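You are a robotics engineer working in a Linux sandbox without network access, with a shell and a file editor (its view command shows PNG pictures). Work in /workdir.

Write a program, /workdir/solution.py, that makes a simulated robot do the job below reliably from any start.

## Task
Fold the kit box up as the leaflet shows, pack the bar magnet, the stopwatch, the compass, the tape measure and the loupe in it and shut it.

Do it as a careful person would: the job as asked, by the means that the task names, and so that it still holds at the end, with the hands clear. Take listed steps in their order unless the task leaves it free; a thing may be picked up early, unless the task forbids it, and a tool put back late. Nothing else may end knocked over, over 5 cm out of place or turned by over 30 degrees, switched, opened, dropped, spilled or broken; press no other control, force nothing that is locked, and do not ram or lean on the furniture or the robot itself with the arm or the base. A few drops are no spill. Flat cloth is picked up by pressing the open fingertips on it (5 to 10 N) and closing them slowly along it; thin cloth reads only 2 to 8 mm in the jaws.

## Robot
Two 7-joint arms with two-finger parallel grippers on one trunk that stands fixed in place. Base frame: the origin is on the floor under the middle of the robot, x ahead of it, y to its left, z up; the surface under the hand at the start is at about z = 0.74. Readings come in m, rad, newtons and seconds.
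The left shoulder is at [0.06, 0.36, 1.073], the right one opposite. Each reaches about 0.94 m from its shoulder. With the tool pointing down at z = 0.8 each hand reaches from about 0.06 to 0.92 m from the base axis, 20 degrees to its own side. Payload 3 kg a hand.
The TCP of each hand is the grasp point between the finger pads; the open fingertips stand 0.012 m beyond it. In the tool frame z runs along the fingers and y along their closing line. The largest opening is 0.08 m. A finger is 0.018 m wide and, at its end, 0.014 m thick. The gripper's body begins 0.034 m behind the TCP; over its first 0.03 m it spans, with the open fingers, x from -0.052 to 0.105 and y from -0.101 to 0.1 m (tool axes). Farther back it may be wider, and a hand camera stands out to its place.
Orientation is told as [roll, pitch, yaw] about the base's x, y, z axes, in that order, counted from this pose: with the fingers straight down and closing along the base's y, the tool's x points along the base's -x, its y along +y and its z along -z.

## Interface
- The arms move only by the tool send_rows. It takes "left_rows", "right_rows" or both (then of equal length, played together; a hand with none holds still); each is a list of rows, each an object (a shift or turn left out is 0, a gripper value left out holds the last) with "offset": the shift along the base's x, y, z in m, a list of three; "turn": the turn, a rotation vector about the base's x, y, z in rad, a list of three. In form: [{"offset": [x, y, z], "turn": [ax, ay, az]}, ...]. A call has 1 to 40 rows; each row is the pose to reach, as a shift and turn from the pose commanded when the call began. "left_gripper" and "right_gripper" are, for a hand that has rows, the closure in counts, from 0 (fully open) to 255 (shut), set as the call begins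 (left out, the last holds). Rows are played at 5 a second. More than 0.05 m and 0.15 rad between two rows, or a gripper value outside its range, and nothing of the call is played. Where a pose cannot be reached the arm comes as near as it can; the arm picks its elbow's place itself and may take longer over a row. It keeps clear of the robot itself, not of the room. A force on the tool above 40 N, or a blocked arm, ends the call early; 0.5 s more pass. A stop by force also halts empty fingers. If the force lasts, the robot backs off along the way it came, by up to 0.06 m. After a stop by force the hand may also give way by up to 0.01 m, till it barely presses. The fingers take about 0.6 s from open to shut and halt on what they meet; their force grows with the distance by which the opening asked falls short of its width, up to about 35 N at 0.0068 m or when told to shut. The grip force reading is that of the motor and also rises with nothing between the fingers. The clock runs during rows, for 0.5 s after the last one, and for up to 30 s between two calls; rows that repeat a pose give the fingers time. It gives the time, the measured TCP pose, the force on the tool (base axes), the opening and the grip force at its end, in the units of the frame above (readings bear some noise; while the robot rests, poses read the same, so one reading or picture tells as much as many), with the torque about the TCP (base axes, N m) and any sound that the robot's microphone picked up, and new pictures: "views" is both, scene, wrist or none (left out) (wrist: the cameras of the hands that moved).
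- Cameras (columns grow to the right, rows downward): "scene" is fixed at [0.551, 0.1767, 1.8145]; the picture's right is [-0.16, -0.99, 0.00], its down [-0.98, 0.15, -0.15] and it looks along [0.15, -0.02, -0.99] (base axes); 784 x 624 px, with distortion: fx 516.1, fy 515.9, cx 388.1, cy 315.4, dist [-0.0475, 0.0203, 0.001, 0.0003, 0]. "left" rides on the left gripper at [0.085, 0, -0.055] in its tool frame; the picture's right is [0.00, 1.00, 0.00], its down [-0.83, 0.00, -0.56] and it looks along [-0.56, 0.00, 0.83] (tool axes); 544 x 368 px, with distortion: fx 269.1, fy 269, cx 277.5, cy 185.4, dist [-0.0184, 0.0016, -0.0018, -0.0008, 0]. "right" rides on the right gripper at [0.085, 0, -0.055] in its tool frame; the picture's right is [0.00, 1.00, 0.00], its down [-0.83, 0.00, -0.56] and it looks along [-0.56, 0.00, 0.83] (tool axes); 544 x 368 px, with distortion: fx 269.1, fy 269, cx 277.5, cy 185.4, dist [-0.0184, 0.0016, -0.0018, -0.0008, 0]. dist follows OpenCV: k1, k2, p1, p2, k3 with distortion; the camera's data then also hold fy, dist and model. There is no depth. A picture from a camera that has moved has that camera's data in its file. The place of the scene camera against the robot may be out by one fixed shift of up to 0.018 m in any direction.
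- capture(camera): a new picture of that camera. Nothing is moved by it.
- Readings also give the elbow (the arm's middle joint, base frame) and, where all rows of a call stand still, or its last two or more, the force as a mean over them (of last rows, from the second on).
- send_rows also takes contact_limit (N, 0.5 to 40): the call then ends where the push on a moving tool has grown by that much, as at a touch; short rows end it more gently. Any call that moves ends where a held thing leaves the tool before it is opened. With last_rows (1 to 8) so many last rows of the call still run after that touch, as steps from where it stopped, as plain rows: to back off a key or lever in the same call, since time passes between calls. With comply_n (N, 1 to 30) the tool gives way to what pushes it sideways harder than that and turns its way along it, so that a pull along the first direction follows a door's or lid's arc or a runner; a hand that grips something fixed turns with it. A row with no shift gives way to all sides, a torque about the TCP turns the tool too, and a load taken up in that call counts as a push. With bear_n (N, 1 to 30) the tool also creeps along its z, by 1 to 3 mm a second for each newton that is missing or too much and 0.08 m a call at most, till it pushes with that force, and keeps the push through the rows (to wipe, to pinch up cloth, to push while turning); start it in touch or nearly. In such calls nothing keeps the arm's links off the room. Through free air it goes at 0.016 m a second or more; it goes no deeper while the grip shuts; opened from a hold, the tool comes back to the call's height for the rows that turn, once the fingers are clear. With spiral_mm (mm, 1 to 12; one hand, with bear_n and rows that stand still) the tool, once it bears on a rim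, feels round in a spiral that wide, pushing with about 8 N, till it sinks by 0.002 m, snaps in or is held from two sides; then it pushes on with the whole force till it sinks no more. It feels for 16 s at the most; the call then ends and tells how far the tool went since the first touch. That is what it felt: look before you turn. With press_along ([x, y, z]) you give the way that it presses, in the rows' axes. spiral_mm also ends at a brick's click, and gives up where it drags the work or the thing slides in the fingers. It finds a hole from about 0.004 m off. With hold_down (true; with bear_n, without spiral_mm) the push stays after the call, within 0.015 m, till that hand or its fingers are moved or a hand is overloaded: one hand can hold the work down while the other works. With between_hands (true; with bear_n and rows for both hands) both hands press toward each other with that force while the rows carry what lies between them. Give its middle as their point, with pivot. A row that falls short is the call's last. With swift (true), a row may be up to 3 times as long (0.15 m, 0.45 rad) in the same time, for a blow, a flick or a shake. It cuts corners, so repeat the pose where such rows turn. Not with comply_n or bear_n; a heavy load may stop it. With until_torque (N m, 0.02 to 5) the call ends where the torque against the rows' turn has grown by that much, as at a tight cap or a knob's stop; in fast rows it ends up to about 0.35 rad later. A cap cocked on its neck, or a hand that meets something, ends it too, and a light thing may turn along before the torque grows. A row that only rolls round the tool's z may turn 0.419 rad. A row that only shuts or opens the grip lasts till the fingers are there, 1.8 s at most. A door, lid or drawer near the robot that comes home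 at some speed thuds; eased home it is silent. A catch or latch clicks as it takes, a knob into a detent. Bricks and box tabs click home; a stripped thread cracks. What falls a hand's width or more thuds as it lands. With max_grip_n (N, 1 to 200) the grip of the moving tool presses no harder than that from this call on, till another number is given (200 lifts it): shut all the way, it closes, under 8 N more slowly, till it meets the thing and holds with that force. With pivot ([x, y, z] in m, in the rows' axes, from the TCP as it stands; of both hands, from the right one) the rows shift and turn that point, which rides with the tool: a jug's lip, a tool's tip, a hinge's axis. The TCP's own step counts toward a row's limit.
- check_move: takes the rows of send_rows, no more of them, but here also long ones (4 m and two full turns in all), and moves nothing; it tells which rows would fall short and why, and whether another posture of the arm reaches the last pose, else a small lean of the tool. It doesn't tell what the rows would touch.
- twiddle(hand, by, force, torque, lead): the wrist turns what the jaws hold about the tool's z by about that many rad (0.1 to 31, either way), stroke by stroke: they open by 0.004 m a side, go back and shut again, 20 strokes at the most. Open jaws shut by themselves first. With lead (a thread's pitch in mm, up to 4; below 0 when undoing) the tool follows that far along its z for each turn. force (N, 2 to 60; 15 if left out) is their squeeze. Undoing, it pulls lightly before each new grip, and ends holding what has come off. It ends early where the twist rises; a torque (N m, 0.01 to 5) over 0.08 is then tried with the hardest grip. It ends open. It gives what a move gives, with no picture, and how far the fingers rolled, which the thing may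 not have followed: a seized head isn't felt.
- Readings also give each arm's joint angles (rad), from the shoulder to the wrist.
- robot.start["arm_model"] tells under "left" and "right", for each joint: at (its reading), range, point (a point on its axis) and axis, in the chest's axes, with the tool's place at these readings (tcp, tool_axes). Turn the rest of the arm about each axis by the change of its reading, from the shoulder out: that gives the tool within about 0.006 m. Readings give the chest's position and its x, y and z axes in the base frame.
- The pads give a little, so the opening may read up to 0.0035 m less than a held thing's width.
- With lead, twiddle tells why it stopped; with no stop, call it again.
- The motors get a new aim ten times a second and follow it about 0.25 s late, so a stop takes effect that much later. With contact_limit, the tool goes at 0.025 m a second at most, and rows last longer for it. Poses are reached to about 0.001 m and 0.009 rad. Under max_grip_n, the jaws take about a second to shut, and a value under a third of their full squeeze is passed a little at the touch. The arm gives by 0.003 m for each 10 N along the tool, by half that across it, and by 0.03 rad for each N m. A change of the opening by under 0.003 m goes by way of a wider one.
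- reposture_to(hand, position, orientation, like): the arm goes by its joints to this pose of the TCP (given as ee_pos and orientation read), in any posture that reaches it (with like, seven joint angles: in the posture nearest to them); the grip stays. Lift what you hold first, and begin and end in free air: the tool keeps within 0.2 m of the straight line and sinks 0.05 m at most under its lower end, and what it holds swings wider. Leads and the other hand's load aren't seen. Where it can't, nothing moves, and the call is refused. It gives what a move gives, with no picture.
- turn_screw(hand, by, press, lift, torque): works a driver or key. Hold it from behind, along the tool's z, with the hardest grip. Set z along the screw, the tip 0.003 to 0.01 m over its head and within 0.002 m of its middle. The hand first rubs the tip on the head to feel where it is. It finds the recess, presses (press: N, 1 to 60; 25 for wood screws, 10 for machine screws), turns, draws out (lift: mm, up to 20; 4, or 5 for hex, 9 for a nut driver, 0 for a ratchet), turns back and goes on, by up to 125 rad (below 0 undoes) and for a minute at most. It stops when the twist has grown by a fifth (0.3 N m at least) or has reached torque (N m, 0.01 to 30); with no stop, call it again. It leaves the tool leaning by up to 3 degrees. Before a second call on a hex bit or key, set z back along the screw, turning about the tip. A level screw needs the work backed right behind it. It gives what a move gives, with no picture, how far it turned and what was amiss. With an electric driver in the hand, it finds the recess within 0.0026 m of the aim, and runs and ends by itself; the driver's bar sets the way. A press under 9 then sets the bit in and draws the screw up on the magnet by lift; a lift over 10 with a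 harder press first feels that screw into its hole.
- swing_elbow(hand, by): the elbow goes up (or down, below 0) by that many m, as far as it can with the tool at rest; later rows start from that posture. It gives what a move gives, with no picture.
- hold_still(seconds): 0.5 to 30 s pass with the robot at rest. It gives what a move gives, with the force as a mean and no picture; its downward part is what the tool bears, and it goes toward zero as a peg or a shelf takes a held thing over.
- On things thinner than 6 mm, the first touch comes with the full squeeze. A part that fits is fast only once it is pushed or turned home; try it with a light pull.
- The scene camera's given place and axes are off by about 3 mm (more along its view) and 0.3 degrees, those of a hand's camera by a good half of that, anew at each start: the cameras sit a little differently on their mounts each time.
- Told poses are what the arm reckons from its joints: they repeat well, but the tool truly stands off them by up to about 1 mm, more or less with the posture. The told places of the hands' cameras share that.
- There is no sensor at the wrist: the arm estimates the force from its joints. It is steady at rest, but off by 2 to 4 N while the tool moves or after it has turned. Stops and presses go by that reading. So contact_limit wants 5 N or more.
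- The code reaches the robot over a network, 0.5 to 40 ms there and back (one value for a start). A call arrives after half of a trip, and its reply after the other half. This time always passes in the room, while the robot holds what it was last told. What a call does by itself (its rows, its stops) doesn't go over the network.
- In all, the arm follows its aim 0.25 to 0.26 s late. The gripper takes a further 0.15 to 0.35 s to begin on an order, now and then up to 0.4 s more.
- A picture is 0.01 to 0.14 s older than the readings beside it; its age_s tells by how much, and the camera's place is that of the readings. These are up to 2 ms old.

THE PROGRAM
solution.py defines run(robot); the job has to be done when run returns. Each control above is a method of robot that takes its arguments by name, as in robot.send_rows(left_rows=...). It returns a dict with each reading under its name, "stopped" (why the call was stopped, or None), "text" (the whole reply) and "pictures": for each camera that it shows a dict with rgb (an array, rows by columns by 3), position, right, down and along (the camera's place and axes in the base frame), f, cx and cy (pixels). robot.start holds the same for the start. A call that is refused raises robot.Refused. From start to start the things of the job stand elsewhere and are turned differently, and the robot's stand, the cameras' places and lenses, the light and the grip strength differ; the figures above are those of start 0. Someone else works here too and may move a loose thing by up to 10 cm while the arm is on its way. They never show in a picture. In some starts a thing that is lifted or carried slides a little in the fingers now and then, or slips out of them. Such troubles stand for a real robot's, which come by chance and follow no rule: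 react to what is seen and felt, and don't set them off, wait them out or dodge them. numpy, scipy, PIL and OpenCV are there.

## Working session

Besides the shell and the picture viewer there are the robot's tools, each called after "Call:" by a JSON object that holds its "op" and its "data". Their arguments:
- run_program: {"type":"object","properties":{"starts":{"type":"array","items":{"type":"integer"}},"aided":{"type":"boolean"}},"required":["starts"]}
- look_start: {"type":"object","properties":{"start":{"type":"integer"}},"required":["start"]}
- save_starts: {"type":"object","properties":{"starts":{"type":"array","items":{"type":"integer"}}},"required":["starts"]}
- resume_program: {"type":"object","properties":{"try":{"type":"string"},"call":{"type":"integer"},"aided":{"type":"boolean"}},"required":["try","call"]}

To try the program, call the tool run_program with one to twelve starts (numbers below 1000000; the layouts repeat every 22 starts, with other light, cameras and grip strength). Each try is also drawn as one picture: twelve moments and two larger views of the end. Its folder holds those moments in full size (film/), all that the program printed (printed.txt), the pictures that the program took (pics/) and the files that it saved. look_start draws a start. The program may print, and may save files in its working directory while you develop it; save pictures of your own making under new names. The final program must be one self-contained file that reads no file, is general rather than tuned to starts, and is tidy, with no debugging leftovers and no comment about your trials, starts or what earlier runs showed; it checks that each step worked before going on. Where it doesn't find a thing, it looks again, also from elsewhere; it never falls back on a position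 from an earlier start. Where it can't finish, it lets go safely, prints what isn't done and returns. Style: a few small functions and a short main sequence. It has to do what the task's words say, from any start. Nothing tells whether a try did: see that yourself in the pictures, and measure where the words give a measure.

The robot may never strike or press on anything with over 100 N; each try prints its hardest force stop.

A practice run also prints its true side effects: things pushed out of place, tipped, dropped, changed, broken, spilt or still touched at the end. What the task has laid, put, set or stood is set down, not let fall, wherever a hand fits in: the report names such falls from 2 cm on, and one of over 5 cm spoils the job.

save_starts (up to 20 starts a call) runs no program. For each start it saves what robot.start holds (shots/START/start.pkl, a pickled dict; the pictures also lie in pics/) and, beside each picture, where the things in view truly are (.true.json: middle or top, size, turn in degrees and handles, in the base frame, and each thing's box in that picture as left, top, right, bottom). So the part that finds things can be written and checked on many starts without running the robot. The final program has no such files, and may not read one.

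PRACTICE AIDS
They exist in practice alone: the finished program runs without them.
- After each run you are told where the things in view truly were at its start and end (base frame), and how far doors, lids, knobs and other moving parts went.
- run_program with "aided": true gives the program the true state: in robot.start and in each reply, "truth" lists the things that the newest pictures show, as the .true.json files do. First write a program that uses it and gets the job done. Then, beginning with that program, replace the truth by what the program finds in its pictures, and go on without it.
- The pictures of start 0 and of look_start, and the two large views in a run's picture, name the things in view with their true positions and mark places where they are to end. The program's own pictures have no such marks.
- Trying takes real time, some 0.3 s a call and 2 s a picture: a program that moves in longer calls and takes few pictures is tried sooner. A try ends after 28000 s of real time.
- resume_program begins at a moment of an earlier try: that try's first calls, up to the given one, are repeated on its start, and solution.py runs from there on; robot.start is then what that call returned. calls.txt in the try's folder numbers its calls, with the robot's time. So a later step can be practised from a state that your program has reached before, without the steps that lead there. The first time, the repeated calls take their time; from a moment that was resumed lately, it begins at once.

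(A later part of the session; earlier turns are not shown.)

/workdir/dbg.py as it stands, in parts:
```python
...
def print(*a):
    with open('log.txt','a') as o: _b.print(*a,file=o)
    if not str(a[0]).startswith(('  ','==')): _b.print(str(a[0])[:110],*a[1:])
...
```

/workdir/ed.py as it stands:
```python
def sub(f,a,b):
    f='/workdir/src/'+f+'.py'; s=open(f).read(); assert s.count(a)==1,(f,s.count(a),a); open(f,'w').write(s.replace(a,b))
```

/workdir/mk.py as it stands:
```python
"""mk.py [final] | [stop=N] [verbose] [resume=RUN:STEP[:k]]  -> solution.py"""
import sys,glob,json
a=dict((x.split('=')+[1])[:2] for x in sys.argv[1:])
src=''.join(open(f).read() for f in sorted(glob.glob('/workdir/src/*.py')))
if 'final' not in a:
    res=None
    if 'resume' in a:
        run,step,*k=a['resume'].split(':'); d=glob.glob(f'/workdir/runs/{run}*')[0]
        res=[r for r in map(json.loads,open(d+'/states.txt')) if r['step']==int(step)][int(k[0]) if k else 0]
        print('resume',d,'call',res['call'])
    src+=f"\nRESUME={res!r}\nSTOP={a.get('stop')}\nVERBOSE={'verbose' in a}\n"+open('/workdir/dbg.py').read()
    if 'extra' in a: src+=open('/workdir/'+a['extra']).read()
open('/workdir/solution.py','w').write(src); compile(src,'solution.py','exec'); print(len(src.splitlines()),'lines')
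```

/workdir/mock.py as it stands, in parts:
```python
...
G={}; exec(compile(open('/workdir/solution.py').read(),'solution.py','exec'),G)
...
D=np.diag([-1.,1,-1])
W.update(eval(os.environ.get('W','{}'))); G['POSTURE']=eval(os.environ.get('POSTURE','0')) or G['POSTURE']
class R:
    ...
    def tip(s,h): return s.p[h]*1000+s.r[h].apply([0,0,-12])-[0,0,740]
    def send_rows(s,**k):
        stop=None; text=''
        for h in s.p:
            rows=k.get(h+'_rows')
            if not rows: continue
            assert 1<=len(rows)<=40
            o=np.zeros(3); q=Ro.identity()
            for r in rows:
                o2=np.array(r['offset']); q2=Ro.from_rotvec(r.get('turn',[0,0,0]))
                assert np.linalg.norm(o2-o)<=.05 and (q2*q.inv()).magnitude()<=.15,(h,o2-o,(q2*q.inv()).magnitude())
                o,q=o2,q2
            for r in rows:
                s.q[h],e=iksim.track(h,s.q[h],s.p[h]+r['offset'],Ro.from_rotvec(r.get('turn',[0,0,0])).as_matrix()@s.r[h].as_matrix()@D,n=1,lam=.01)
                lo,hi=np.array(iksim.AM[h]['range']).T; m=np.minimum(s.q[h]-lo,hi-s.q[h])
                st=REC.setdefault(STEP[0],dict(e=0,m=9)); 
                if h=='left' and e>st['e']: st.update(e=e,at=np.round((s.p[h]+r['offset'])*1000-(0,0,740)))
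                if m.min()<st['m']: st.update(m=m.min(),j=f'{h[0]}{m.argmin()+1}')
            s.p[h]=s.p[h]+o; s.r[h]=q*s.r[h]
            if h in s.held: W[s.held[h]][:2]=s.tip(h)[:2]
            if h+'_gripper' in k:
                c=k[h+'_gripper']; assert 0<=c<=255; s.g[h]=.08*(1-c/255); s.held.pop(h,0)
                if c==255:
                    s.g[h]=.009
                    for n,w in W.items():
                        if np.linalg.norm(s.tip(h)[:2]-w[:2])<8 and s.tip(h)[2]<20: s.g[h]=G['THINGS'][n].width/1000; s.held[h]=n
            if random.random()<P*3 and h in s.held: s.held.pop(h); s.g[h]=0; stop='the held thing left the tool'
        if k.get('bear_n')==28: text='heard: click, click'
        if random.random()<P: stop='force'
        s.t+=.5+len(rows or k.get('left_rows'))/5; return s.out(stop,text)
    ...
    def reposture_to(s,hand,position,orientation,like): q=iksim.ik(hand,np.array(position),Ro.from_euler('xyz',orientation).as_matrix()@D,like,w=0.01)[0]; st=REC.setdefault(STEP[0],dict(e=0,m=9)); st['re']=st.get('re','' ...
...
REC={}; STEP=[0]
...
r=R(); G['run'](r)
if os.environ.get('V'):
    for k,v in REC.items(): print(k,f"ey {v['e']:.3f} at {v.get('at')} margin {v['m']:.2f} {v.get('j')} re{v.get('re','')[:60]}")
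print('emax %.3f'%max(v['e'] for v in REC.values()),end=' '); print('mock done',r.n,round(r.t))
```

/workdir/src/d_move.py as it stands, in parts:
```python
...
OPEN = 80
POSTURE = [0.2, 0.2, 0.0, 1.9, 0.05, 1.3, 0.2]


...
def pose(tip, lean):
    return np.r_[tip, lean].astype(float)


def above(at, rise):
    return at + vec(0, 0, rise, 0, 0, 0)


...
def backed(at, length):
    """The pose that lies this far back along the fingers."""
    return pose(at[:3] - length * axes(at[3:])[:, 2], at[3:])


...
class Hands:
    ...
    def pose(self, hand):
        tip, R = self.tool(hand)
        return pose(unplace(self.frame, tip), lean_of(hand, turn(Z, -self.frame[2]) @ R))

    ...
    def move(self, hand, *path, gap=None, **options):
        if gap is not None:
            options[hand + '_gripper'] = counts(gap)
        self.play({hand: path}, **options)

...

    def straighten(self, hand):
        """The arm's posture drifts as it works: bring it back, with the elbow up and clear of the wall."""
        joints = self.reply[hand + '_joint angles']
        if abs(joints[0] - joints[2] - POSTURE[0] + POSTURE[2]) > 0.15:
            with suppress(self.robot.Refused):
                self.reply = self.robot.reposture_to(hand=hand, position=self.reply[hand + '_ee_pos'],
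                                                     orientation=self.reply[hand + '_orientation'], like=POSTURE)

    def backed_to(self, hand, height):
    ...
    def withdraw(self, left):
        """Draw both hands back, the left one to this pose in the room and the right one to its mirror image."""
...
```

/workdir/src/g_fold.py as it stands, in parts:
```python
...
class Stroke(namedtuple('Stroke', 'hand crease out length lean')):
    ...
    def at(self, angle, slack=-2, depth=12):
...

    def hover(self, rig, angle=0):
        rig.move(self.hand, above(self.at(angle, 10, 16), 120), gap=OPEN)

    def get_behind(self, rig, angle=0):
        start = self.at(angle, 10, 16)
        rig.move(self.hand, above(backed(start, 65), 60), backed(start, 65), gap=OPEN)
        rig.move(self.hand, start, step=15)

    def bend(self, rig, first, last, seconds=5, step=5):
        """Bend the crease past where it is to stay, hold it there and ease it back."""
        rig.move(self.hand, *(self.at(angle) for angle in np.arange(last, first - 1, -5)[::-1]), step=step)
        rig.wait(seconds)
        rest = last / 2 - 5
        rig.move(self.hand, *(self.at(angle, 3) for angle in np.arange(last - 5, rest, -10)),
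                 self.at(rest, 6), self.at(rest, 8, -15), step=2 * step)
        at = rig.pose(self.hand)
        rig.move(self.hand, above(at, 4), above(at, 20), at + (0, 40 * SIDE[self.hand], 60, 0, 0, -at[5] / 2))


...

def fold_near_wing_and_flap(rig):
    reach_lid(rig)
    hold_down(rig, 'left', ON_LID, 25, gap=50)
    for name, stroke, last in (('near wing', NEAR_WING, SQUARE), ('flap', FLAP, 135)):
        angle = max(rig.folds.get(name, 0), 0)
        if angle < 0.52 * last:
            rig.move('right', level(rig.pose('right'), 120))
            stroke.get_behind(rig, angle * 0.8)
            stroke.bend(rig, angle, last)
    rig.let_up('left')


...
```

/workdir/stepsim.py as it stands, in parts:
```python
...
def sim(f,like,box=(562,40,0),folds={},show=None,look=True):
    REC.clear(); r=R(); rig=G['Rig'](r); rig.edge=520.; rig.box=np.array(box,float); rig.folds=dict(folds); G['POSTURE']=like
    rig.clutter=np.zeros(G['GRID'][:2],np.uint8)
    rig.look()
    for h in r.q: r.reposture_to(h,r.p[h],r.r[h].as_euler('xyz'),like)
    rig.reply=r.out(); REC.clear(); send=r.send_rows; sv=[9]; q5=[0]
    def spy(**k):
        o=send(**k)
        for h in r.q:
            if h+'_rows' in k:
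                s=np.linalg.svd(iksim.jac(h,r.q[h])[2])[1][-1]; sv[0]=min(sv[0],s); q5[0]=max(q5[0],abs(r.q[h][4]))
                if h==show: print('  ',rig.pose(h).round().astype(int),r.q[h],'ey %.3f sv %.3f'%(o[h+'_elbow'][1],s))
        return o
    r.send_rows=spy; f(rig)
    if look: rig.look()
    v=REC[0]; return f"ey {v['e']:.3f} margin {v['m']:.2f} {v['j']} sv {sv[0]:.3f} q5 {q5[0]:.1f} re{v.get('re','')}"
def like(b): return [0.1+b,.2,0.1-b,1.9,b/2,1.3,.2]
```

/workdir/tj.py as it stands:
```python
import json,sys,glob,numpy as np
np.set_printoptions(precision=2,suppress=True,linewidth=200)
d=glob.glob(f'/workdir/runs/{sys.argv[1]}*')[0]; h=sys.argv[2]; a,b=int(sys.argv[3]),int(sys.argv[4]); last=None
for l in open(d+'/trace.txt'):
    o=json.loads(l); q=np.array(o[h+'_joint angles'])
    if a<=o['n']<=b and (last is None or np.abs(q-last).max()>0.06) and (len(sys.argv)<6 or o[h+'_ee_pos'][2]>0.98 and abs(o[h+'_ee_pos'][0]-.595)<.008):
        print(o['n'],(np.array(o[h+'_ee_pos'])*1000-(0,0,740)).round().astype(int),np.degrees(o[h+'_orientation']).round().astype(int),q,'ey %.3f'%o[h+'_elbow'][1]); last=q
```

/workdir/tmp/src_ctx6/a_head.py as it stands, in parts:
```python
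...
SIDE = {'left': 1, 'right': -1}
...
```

```bash
cd /workdir; python3 - <<'E'
s=open('mock.py').read()
s=s.replace("                if m.min()<st['m']","                st['sv']=min(st.get('sv',9),np.linalg.svd(iksim.jac(h,s.q[h])[2])[1][-1])\n                if m.min()<st['m']")
s=s.replace("{v.get('j')} re","{v.get('j')} sv {v.get('sv',0):.3f} re")
open('mock.py','w').write(s)
s=open('stepsim.py').read()
s=s.replace("sv {sv[0]:.3f} q5","sv {v['sv']:.3f} q5").replace("rig.pose(h).round().astype(int)","(r.tip(h)-(*box[:2],0)).round().astype(int)")
open('stepsim.py','w').write(s)
E
cat > /tmp/a.py <<'E'
exec(open('/workdir/stepsim.py').read())
S=G['Stroke']; above,backed=G['above'],G['backed']
def gb(self,rig,angle=0):
    start=self.at(angle,10,16); over=above(backed(start,65),60)
    rig.move(self.hand,over*(1,1,1,1,1,K)+(0,DY*G['SIDE'][self.hand],0,0,0,0),backed(start,65),gap=80); rig.move(self.hand,start,step=15)
S.get_behind=gb
for K,DY in ((1,0),(0,0),(0.5,0),(1,50),(0,50)):
  print('K',K,'DY',DY)
  for b in (-.2,0,.2,.4,.6,.8): print('  ',b,sim(G['fold_near_side'],like(b)),'|',sim(G['fold_near_wing_and_flap'],like(b)))
E
time python3 /tmp/a.py
```

```text
K 1 DY 0
   -0.2 ey 0.340 margin 0.00 l6 sv 0.010 q5 2.2 re l3.2 | ey 0.345 margin 0.00 r6 sv 0.024 q5 0.9 re r2.2
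   0 ey 0.324 margin 0.00 l6 sv 0.010 q5 2.3 re l3.0 | ey 0.326 margin 0.00 r7 sv 0.048 q5 2.3 re r0.4
   0.2 ey 0.391 margin 0.06 l6 sv 0.015 q5 1.3 re l0.9 | ey 0.308 margin 0.00 r7 sv 0.074 q5 2.3 re r0.6
   0.4 ey 0.353 margin 0.16 l6 sv 0.045 q5 0.8 re l0.8 | ey 0.290 margin 0.03 r7 sv 0.084 q5 2.3 re r0.6
   0.6 ey 0.344 margin 0.19 l6 sv 0.045 q5 0.4 re l0.8 | ey 0.271 margin 0.14 r7 sv 0.087 q5 2.3 re r0.5
   0.8 ey 0.335 margin 0.20 l6 sv 0.037 q5 0.6 re l0.9 | ey 0.252 margin 0.22 r7 sv 0.089 q5 2.2 re l0.0 r0.5
K 0 DY 0
   -0.2 ey 0.346 margin 0.19 l6 sv 0.075 q5 0.5 re | ey 0.345 margin 0.00 r6 sv 0.063 q5 1.0 re r1.9
   0 ey 0.338 margin 0.20 l6 sv 0.086 q5 0.3 re l0.2 | ey 0.326 margin 0.00 r7 sv 0.070 q5 2.3 re r0.4
   0.2 ey 0.330 margin 0.20 l6 sv 0.095 q5 0.2 re l0.2 | ey 0.308 margin 0.00 r7 sv 0.077 q5 2.3 re r0.5
   0.4 ey 0.347 margin 0.19 l6 sv 0.078 q5 0.4 re | ey 0.290 margin 0.07 r7 sv 0.088 q5 2.3 re r0.5
   0.6 ey 0.366 margin 0.16 l6 sv 0.056 q5 0.7 re l0.3 | ey 0.271 margin 0.16 r7 sv 0.098 q5 2.3 re r0.5
   0.8 ey 0.382 margin 0.12 l6 sv 0.043 q5 1.0 re l0.3 | ey 0.252 margin 0.23 r7 sv 0.103 q5 2.2 re l0.0 r0.5
K 0.5 DY 0
   -0.2 ey 0.350 margin 0.17 l6 sv 0.057 q5 0.7 re l0.1 | ey 0.345 margin 0.00 r6 sv 0.030 q5 1.0 re r1.9
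   0 ey 0.345 margin 0.19 l6 sv 0.075 q5 0.5 re l0.3 | ey 0.326 margin 0.00 r7 sv 0.069 q5 2.3 re r0.4
   0.2 ey 0.338 margin 0.20 l6 sv 0.086 q5 0.2 re l0.4 | ey 0.308 margin 0.00 r7 sv 0.076 q5 2.3 re r0.5
   0.4 ey 0.335 margin 0.20 l6 sv 0.079 q5 0.3 re l0.3 | ey 0.290 margin 0.06 r7 sv 0.087 q5 2.3 re r0.5
   0.6 ey 0.353 margin 0.18 l6 sv 0.062 q5 0.5 re | ey 0.271 margin 0.16 r7 sv 0.096 q5 2.3 re r0.5
   0.8 ey 0.374 margin 0.15 l6 sv 0.048 q5 0.8 re l0.2 | ey 0.252 margin 0.23 r7 sv 0.095 q5 2.2 re l0.0 r0.5
K 1 DY 50
   -0.2 ey 0.341 margin 0.00 l6 sv 0.010 q5 2.1 re l3.2 | ey 0.345 margin 0.00 r6 sv 0.051 q5 1.0 re r1.9
   0 ey 0.367 margin 0.13 l6 sv 0.023 q5 1.0 re l0.5 | ey 0.326 margin 0.00 r7 sv 0.060 q5 2.3 re r0.4
   0.2 ey 0.347 margin 0.18 l6 sv 0.025 q5 0.5 re l0.5 | ey 0.308 margin 0.00 r7 sv 0.076 q5 2.3 re r0.6
   0.4 ey 0.340 margin 0.19 l6 sv 0.023 q5 0.3 re l0.6 | ey 0.290 margin 0.04 r7 sv 0.084 q5 2.3 re r0.6
   0.6 ey 0.331 margin 0.20 l6 sv 0.019 q5 0.4 re l0.6 | ey 0.271 margin 0.14 r7 sv 0.094 q5 2.3 re r0.5
   0.8 ey 0.346 margin 0.19 l6 sv 0.017 q5 0.6 re l0.3 | ey 0.252 margin 0.22 r7 sv 0.093 q5 2.2 re l0.0 r0.5
K 0 DY 50
   -0.2 ey 0.341 margin 0.20 l6 sv 0.072 q5 0.2 re | ey 0.345 margin 0.00 r6 sv 0.034 q5 1.6 re r1.9
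   0 ey 0.330 margin 0.20 l6 sv 0.093 q5 0.2 re | ey 0.326 margin 0.00 r7 sv 0.074 q5 2.3 re r0.4
   0.2 ey 0.344 margin 0.19 l6 sv 0.080 q5 0.3 re l0.2 | ey 0.308 margin 0.00 r7 sv 0.077 q5 2.3 re r0.5
   0.4 ey 0.362 margin 0.17 l6 sv 0.061 q5 0.6 re l0.4 | ey 0.290 margin 0.07 r7 sv 0.088 q5 2.3 re r0.5
   0.6 ey 0.381 margin 0.12 l6 sv 0.044 q5 1.0 re l0.5 | ey 0.271 margin 0.16 r7 sv 0.098 q5 2.3 re r0.5
   0.8 ey 0.387 margin 0.08 l6 sv 0.032 q5 1.2 re l0.3 | ey 0.252 margin 0.23 r7 sv 0.104 q5 2.2 re l0.0 r0.5
real	0m21.565s
user	0m21.738s
sys	0m0.028s
```

```bash
cd /workdir; python3 - <<'E'
from ed import sub
sub('g_fold',"""        start = self.at(angle, 10, 16)
        rig.move(self.hand, above(backed(start, 65), 60), backed(start, 65), gap=OPEN)
""","""        start = self.at(angle, 10, 16)
        rig.move(self.hand, self.aside(backed(start, 65)), backed(start, 65), gap=OPEN)
""")
sub('g_fold',"""    def hover(self""","""    def aside(self, at):
        \"\"\"A pose over this one, farther from the other hand and easy for the wrist.\"\"\"
        return at + (0, 35 * SIDE[self.hand], 60, 0, 0, -at[5])

    def hover(self""")
sub('g_fold',"""        rig.move(self.hand, above(at, 4), above(at, 20), at + (0, 40 * SIDE[self.hand], 60, 0, 0, -at[5] / 2))
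""","""        rig.move(self.hand, above(at, 4), above(at, 20), self.aside(at))
""")
sub('d_move','''    def straighten(self, hand):
        """The arm's posture drifts as it works: bring it back, with the elbow up and clear of the wall."""
        joints = self.reply[hand + '_joint angles']
        if abs(joints[0] - joints[2] - POSTURE[0] + POSTURE[2]) > 0.15:
            with suppress(self.robot.Refused):
                self.reply = self.robot.reposture_to(hand=hand, position=self.reply[hand + '_ee_pos'],
                                                     orientation=self.reply[hand + '_orientation'], like=POSTURE)
''','''    def straighten(self, hand, inward=INWARD_SWING):
        """An arm's posture drifts as it works: bring it back, with the elbow swung this far (rad) inward."""
        joints, like = self.reply[hand + '_joint angles'], [0.1 + inward, 0.2, 0.1 - inward, 1.9, inward / 2, 1.3, 0.2]
        if abs((joints[0] - joints[2]) / 2 - inward) > 0.08:
            with suppress(self.robot.Refused):
                self.reply = self.robot.reposture_to(hand=hand, position=self.reply[hand + '_ee_pos'],
                                                     orientation=self.reply[hand + '_orientation'], like=like)
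''')
sub('d_move',"POSTURE = [0.2, 0.2, 0.0, 1.9, 0.05, 1.3, 0.2]\n","INWARD_SWING = 0.15\n")
sub('g_fold',"""def fold_near_wing_and_flap(rig):
""","""def fold_near_wing_and_flap(rig):
    rig.straighten('right', inward=0.8)
""")
s=open('mock.py').read()
s=s.replace("; G['POSTURE']=eval(os.environ.get('POSTURE','0')) or G['POSTURE']","\nif 'B' in os.environ: G['Hands'].straighten.__defaults__=(float(os.environ['B']),)")
open('mock.py','w').write(s)
E
python3 mk.py final; for b in 0 0.15 0.3; do V=1 B=$b python3 mock.py > /tmp/m$b.txt & done; wait; for b in 0 0.15 0.3; do echo B=$b; sed -E 's/ at \[[^]]*\]//' /tmp/m$b.txt | grep -vE "^(The|0 |1 |2 |11 )" | cut -c1-62 > /tmp/n$b.txt; done; paste /tmp/n0.txt /tmp/n0.15.txt /tmp/n0.3.txt | column -t -s$'\t'
```

```text
1233 lines
B=0
B=0.15
B=0.3bash: column: command not found
```

```bash
cd /workdir; paste /tmp/n0.txt /tmp/n0.15.txt /tmp/n0.3.txt | sed 's/margin/m/g'
```

```text
3 ey 0.335 m 0.58 r6 sv 0.112 re r0.4	3 ey 0.320 m 0.59 r6 sv 0.112 re r0.4	3 ey 0.305 m 0.60 r6 sv 0.113 re r0.4
4 ey 0.334 m 0.20 l6 sv 0.090 re l0.1	4 ey 0.326 m 0.20 l6 sv 0.092 re l0.1	4 ey 0.331 m 0.19 l6 sv 0.078 re l0.1
5 ey 0.387 m 0.25 l6 sv 0.052 re l0.3	5 ey 0.362 m 0.26 l6 sv 0.061 re l0.3	5 ey 0.336 m 0.26 l6 sv 0.063 re l0.3
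6 ey 0.354 m 0.33 r6 sv 0.060 re l0.1 r0.4	6 ey 0.344 m 0.34 r6 sv 0.070 re l0.1 r0.4	6 ey 0.341 m 0.35 r6 sv 0.083 re l0.1 r0.4
7 ey 0.348 m 0.46 l4 sv 0.121 re l0.4 r0.2	7 ey 0.339 m 0.46 l4 sv 0.122 re l0.4 r0.2	7 ey 0.336 m 0.46 l4 sv 0.127 re l0.4 r0.1
8 ey 0.330 m 0.35 r4 sv 0.121 re r0.5	8 ey 0.314 m 0.34 r4 sv 0.127 re r0.5	8 ey 0.301 m 0.34 r4 sv 0.134 re r0.5
9 ey 0.331 m 0.55 l6 sv 0.098 re l0.1 r0.1	9 ey 0.317 m 0.62 l6 sv 0.086 re l0.1 r0.1	9 ey 0.304 m 0.71 l7 sv 0.095 re l0.1 r0.1
10 ey 0.326 m 0.23 r7 sv 0.104 re r0.8 r0.3	10 ey 0.312 m 0.23 r7 sv 0.104 re r0.6 r0.2	10 ey 0.299 m 0.23 r7 sv 0.104 re r0.5
12 ey 0.381 m 0.40 l2 sv 0.061 re l0.1 r0.1 l0.4 l0.1 r0.	12 ey 0.365 m 0.41 l2 sv 0.061 re l0.2 r0.1 l0.4 r0.4	12 ey 0.353 m 0.40 l2 sv 0.060 re l0.2 r0.2 r0.1 l0.4 r0.
13 ey 0.344 m 0.35 r4 sv 0.117 re r0.1	13 ey 0.346 m 0.35 r4 sv 0.123 re r0.1	13 ey 0.348 m 0.34 r4 sv 0.129 re r0.2
14 ey 0.398 m 0.94 r4 sv 0.162 re l0.2	14 ey 0.377 m 0.94 r4 sv 0.161 re l0.2	14 ey 0.346 m 0.95 r4 sv 0.156 re l0.2
emax 0.398 mock done 493 845	emax 0.377 mock done 494 845	emax 0.353 mock done 494 845
```

```bash
cd /workdir; sed -i 's/INWARD_SWING = 0.15/INWARD_SWING = 0.25/' src/d_move.py; python3 mk.py final; cat > /tmp/a.py <<'E'
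exec(open('/workdir/stepsim.py').read())
pose,level,above,lean_of,turn,X,Y,Z=[G[k] for k in 'pose level above lean_of turn X Y Z'.split()]
def one(x,y,yaw,tilt):
    r=R(); rig=G['Rig'](r); rig.withdraw(G['OVER_TABLE'][0]); REC.clear()
    at=pose((x,y,6),lean_of('left',turn(Z,yaw)@turn(Y,tilt)@G['DOWNWARD']))
    if not G['reaches']('left',at): return None
    rig.move('left',level(at,240),above(at,70),at)
    err=np.linalg.norm(iksim.fk('left',r.q['left'])[0]-r.p['left'])*1000
    return REC[0]['e'],err,REC[0]['m']
for x,y,tilt in ((580,400,0),(580,470,0),(760,400,0),(760,470,0),(830,420,0),(900,350,27),(900,350,-27),(900,430,27),(900,430,-27)):
    out=[(yaw,one(x,y,yaw,tilt)) for yaw in range(-210,91,30)]
    print(x,y,tilt,' '.join(f"{yaw}:{v[0]*1000:.0f}{'!' if v[1]>3 else '*' if v[2]<.01 else ''}" for yaw,v in out if v))
E
time python3 /tmp/a.py
```

```text
1233 lines
580 400 0 -180:365 -150:365 -120:365 -90:365 -60:365 -30:365 0:365 30:365 60:365 90:365
580 470 0 -180:374 -150:375 -120:375 -90:375 -60:375 -30:375 0:375 30:375 60:375 90:375
760 400 0 -180:378 -150:373 -120:367 -90:362 -60:357 -30:353 0:349 30:345 60:344 90:345
760 470 0 -180:403 -150:398 -120:393 -90:388 -60:382 -30:378 0:373 30:369 60:364 90:360
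830 420 0 -180:391 -150:387 -120:383 -90:378 -60:373 -30:369 0:366 30:362 60:358 90:355
900 350 27 -210:422* -180:374 -150:346
900 350 -27 -30:365 0:342 30:340
900 430 27 -180:404 -150:376
900 430 -27 -30:397 0:374 30:349
real	0m7.533s
user	0m7.704s
sys	0m0.032s
```

```bash
cd /workdir; grep -B12 -A3 "! 392" runs/051_start123/log.txt | cut -c1-170; grep -h "carry" runs/051_start123/log.txt | cut -c1-150; grep -A14 "^stopped in row 7" runs/051_start123/log.txt | grep things; python3 - <<'E'
import json,numpy as np
np.set_printoptions(precision=1,suppress=True,linewidth=200)
for l in open('/workdir/runs/051_start123/trace.txt'):
    o=json.loads(l)
    if o['n']==392: print([list(np.round(np.array(r['offset'])*1000,1).tolist()) for r in o['kw']['left_rows']])
E
```

```text
  carry 376 left [657.9 291.    5.1 -51.   -0.3   0.2] gap 43.3 -> [682.2  63.8  12.    7.    0.    0. ] box [52. 23.]
     377 l [681.5  64.   83.7] F[-1.8  0.5 -0.5] g43.3
     378 l [682.5  63.3  23.6] F[ 1.1 -1.7 -0.1] g43.3
     379 l [682.5  63.4  23.6] F[ 1.4 -1.7  0. ] g52.2
     380 l [682.3  62.8  94. ] F[ 0.3 -1.5  0.2] g52.2
== 12 pack the five things (call 380, t=769) emax 0.346
     381 l [590.5 250.6 352.1] F[ 0.7 -1.6  0.7] g79.9 | r [ 590.1 -249.9  352.3] F[ 0.7  0.7 -1.1] g79.9
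  see 384 elb 0.35 fit 0.99 box [630.1  41.4   0.3] err [ 1.1 -0.6  0.3] tilt 0  | true 
  things 384 bar (583,4) e0,-3 stop(638,35) e-5,-1 comp(683,63) e1,-2 tape(842,271) e5,-1 loup(803,-295) e-1,-1
     387 l [841.8 271.1 252.2] F[ 0.6 -2.   0.4] g79.9
     388 l [841.4 271.6  92.1] F[ 1.5 -1.2  0.4] g79.9
  things 390 tape(837,269) e-0,-3
   ! 392 send_rows ['stopped in row 7 (left hand): the force on the tool passed its limit at 40 N (the readings are from after the stop); the commanded pose is now the me
     392 l [836.8 268.   49.7] F[-0.2 -2.   1. ] g65.9
stopped in row 7 (left hand): the force on the tool passed its limit at 40 N (the readings are from after the stop); the commanded pose is now the measured one
     393 l [835.8 190.1 142.5] F[ 1.5 -0.8  1.2] g65.9
  carry 296 left [771.9 341.8   4.4 -94.    0.    0.1] gap 17.8 -> [583.5   4.6  12.  -59.2   0.    0. ] box [-48. -36.]
  carry 339 right [ 923.2 -276.3   10.5  175.4   -3.2  -36. ] gap 47.7 -> [ 809.5 -200.    11.   175.4   -3.2  -36. ] box [ 179.8 -240. ]
  carry 358 right [ 804.8 -201.3    5.5   21.    -0.    -0.3] gap 48.5 -> [635.7  35.3  12.   -8.    0.    0. ] box [ 6. -5.]
  carry 376 left [657.9 291.    5.1 -51.   -0.3   0.2] gap 43.3 -> [682.2  63.8  12.    7.    0.    0. ] box [52. 23.]
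  carry 410 left [838.2 272.3   4.2  -3.9  -0.1   0.2] gap 46.2 -> [597.4  78.7  12.  -72.8   0.    0. ] box [-33.  37.]
  carry 428 right [ 803.7 -293.     4.8   44.1   -0.1    0.1] gap 33.7 -> [671.5  -8.7  12.   91.4   0.    0. ] box [ 41. -51.]
== 12 pack the five things (call 396, t=788) emax 0.349
  things 400 bar (584,5) e1,-2 stop(638,35) e-5,-1 comp(683,63) e1,-2 tape(839,271) e2,-1 loup(803,-296) e-1,-2
  things 406 tape(838,272) e1,-0
[[-2.3, -1.5, -2.7], [-4.6, -3.0, -5.5], [-4.6, -3.0, -5.5], [-4.6, -3.0, -5.5], [-4.6, -3.0, -5.5], [-4.6, -3.0, -28.5], [-4.6, -3.0, -51.5]]
```

```bash
cd /workdir; python3 tj.py 051_start123 left 385 412; cat > /tmp/a.py <<'E'
import json,zlib,numpy as np,cv2,sys
d='/workdir/runs/051_start123'
s=[json.loads(l) for l in open(d+'/states.txt')][-1]
c=np.frombuffer(zlib.decompress(bytes.fromhex(s['clutter'])),np.uint8).reshape(380,620)
for y in (200,240,270,300,330,360,400,500,540,560): 
    col=c[:,(y+620)//2]; nz=np.nonzero(col)[0]; print(y,380+2*nz[0] if len(nz) else None)
im=cv2.applyColorMap(c[::-1,::-1].copy(),cv2.COLORMAP_JET)
a=cv2.imread(sorted(__import__('glob').glob(d+'/pics/*_left.png'))[1])
import glob
f=sorted(glob.glob(d+'/pics/*_left.png')); print([x.split('/')[-1][:3] for x in f])
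E
python3 /tmp/a.py; grep -n "^39[0-3] \|^40[56] " runs/051_start123/calls.txt
```

```text
387 [842 271 252] [  0   0 -97] [ 0.19  0.96 -0.17  0.79  0.14  1.39 -1.63] ey 0.316
388 [841 272  92] [  0   0 -97] [ 0.18  1.11 -0.13  0.94  0.14  1.1  -1.63] ey 0.312
392 [837 268  50] [  0   0 -89] [ 0.2   1.16 -0.15  0.96  0.15  1.02 -1.49] ey 0.308
393 [836 190 142] [  0   0 -89] [ 0.28  1.08 -0.13  0.86  0.11  1.2  -1.37] ey 0.283
397 [590 251 352] [0 0 0] [ 0.59 -0.04 -0.38  2.06 -0.02  1.12  0.22] ey 0.350
403 [839 272 253] [0 0 8] [ 0.28  0.95 -0.35  0.84  0.29  1.38  0.16] ey 0.304
404 [839 271  86] [0 0 8] [ 0.28  1.13 -0.3   0.95  0.3   1.1   0.14] ey 0.296
408 [839 271  41] [ 0  0 -4] [ 0.24  1.21 -0.25  0.91  0.27  1.06 -0.05] ey 0.302
411 [597  78  84] [  0   0 -72] [ 0.54  0.54 -0.05  2.    0.05  0.6  -0.82] ey 0.245
412 [598  79  24] [  0   0 -73] [ 0.55  0.68 -0.06  1.97  0.09  0.49 -0.85] ey 0.229
200 None
240 None
270 None
300 None
330 888
360 986
400 None
500 None
540 546
560 608
['000', '006', '010', '015', '030', '034', '039', '043', '057', '069', '107', '126', '160', '192', '237', '262', '284', '311', '322', '326', '330', '337', '349', '363', '375', '395', '414', '421', '432', '440', '449', '456', '468', '486', '490', '508', '536']
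390:390 779.5 s capture
391:391 779.5 s check_move
392:392 781.6 s send_rows
393:393 784.8 s send_rows
405:405 799.4 s hold_still
406:406 799.4 s capture
```

```bash
cd /workdir; ls; wc -l src/*.py
```

```text
dbg.py
dev.py
e1.py
ed.py
iksim.py
kin.py
lg.py
lib.py
mk.py
mock.py
mot.py
pics
runs
sheet.py
shots
solution.py
src
st.py
start0
stepsim.py
tj.py
tmp
x_a.py
   54 src/a_head.py
   80 src/b_model.py
  210 src/c_see.py
  188 src/d_move.py
  131 src/e_plan.py
  179 src/f_pack.py
  332 src/g_fold.py
   59 src/h_run.py
 1233 total
```

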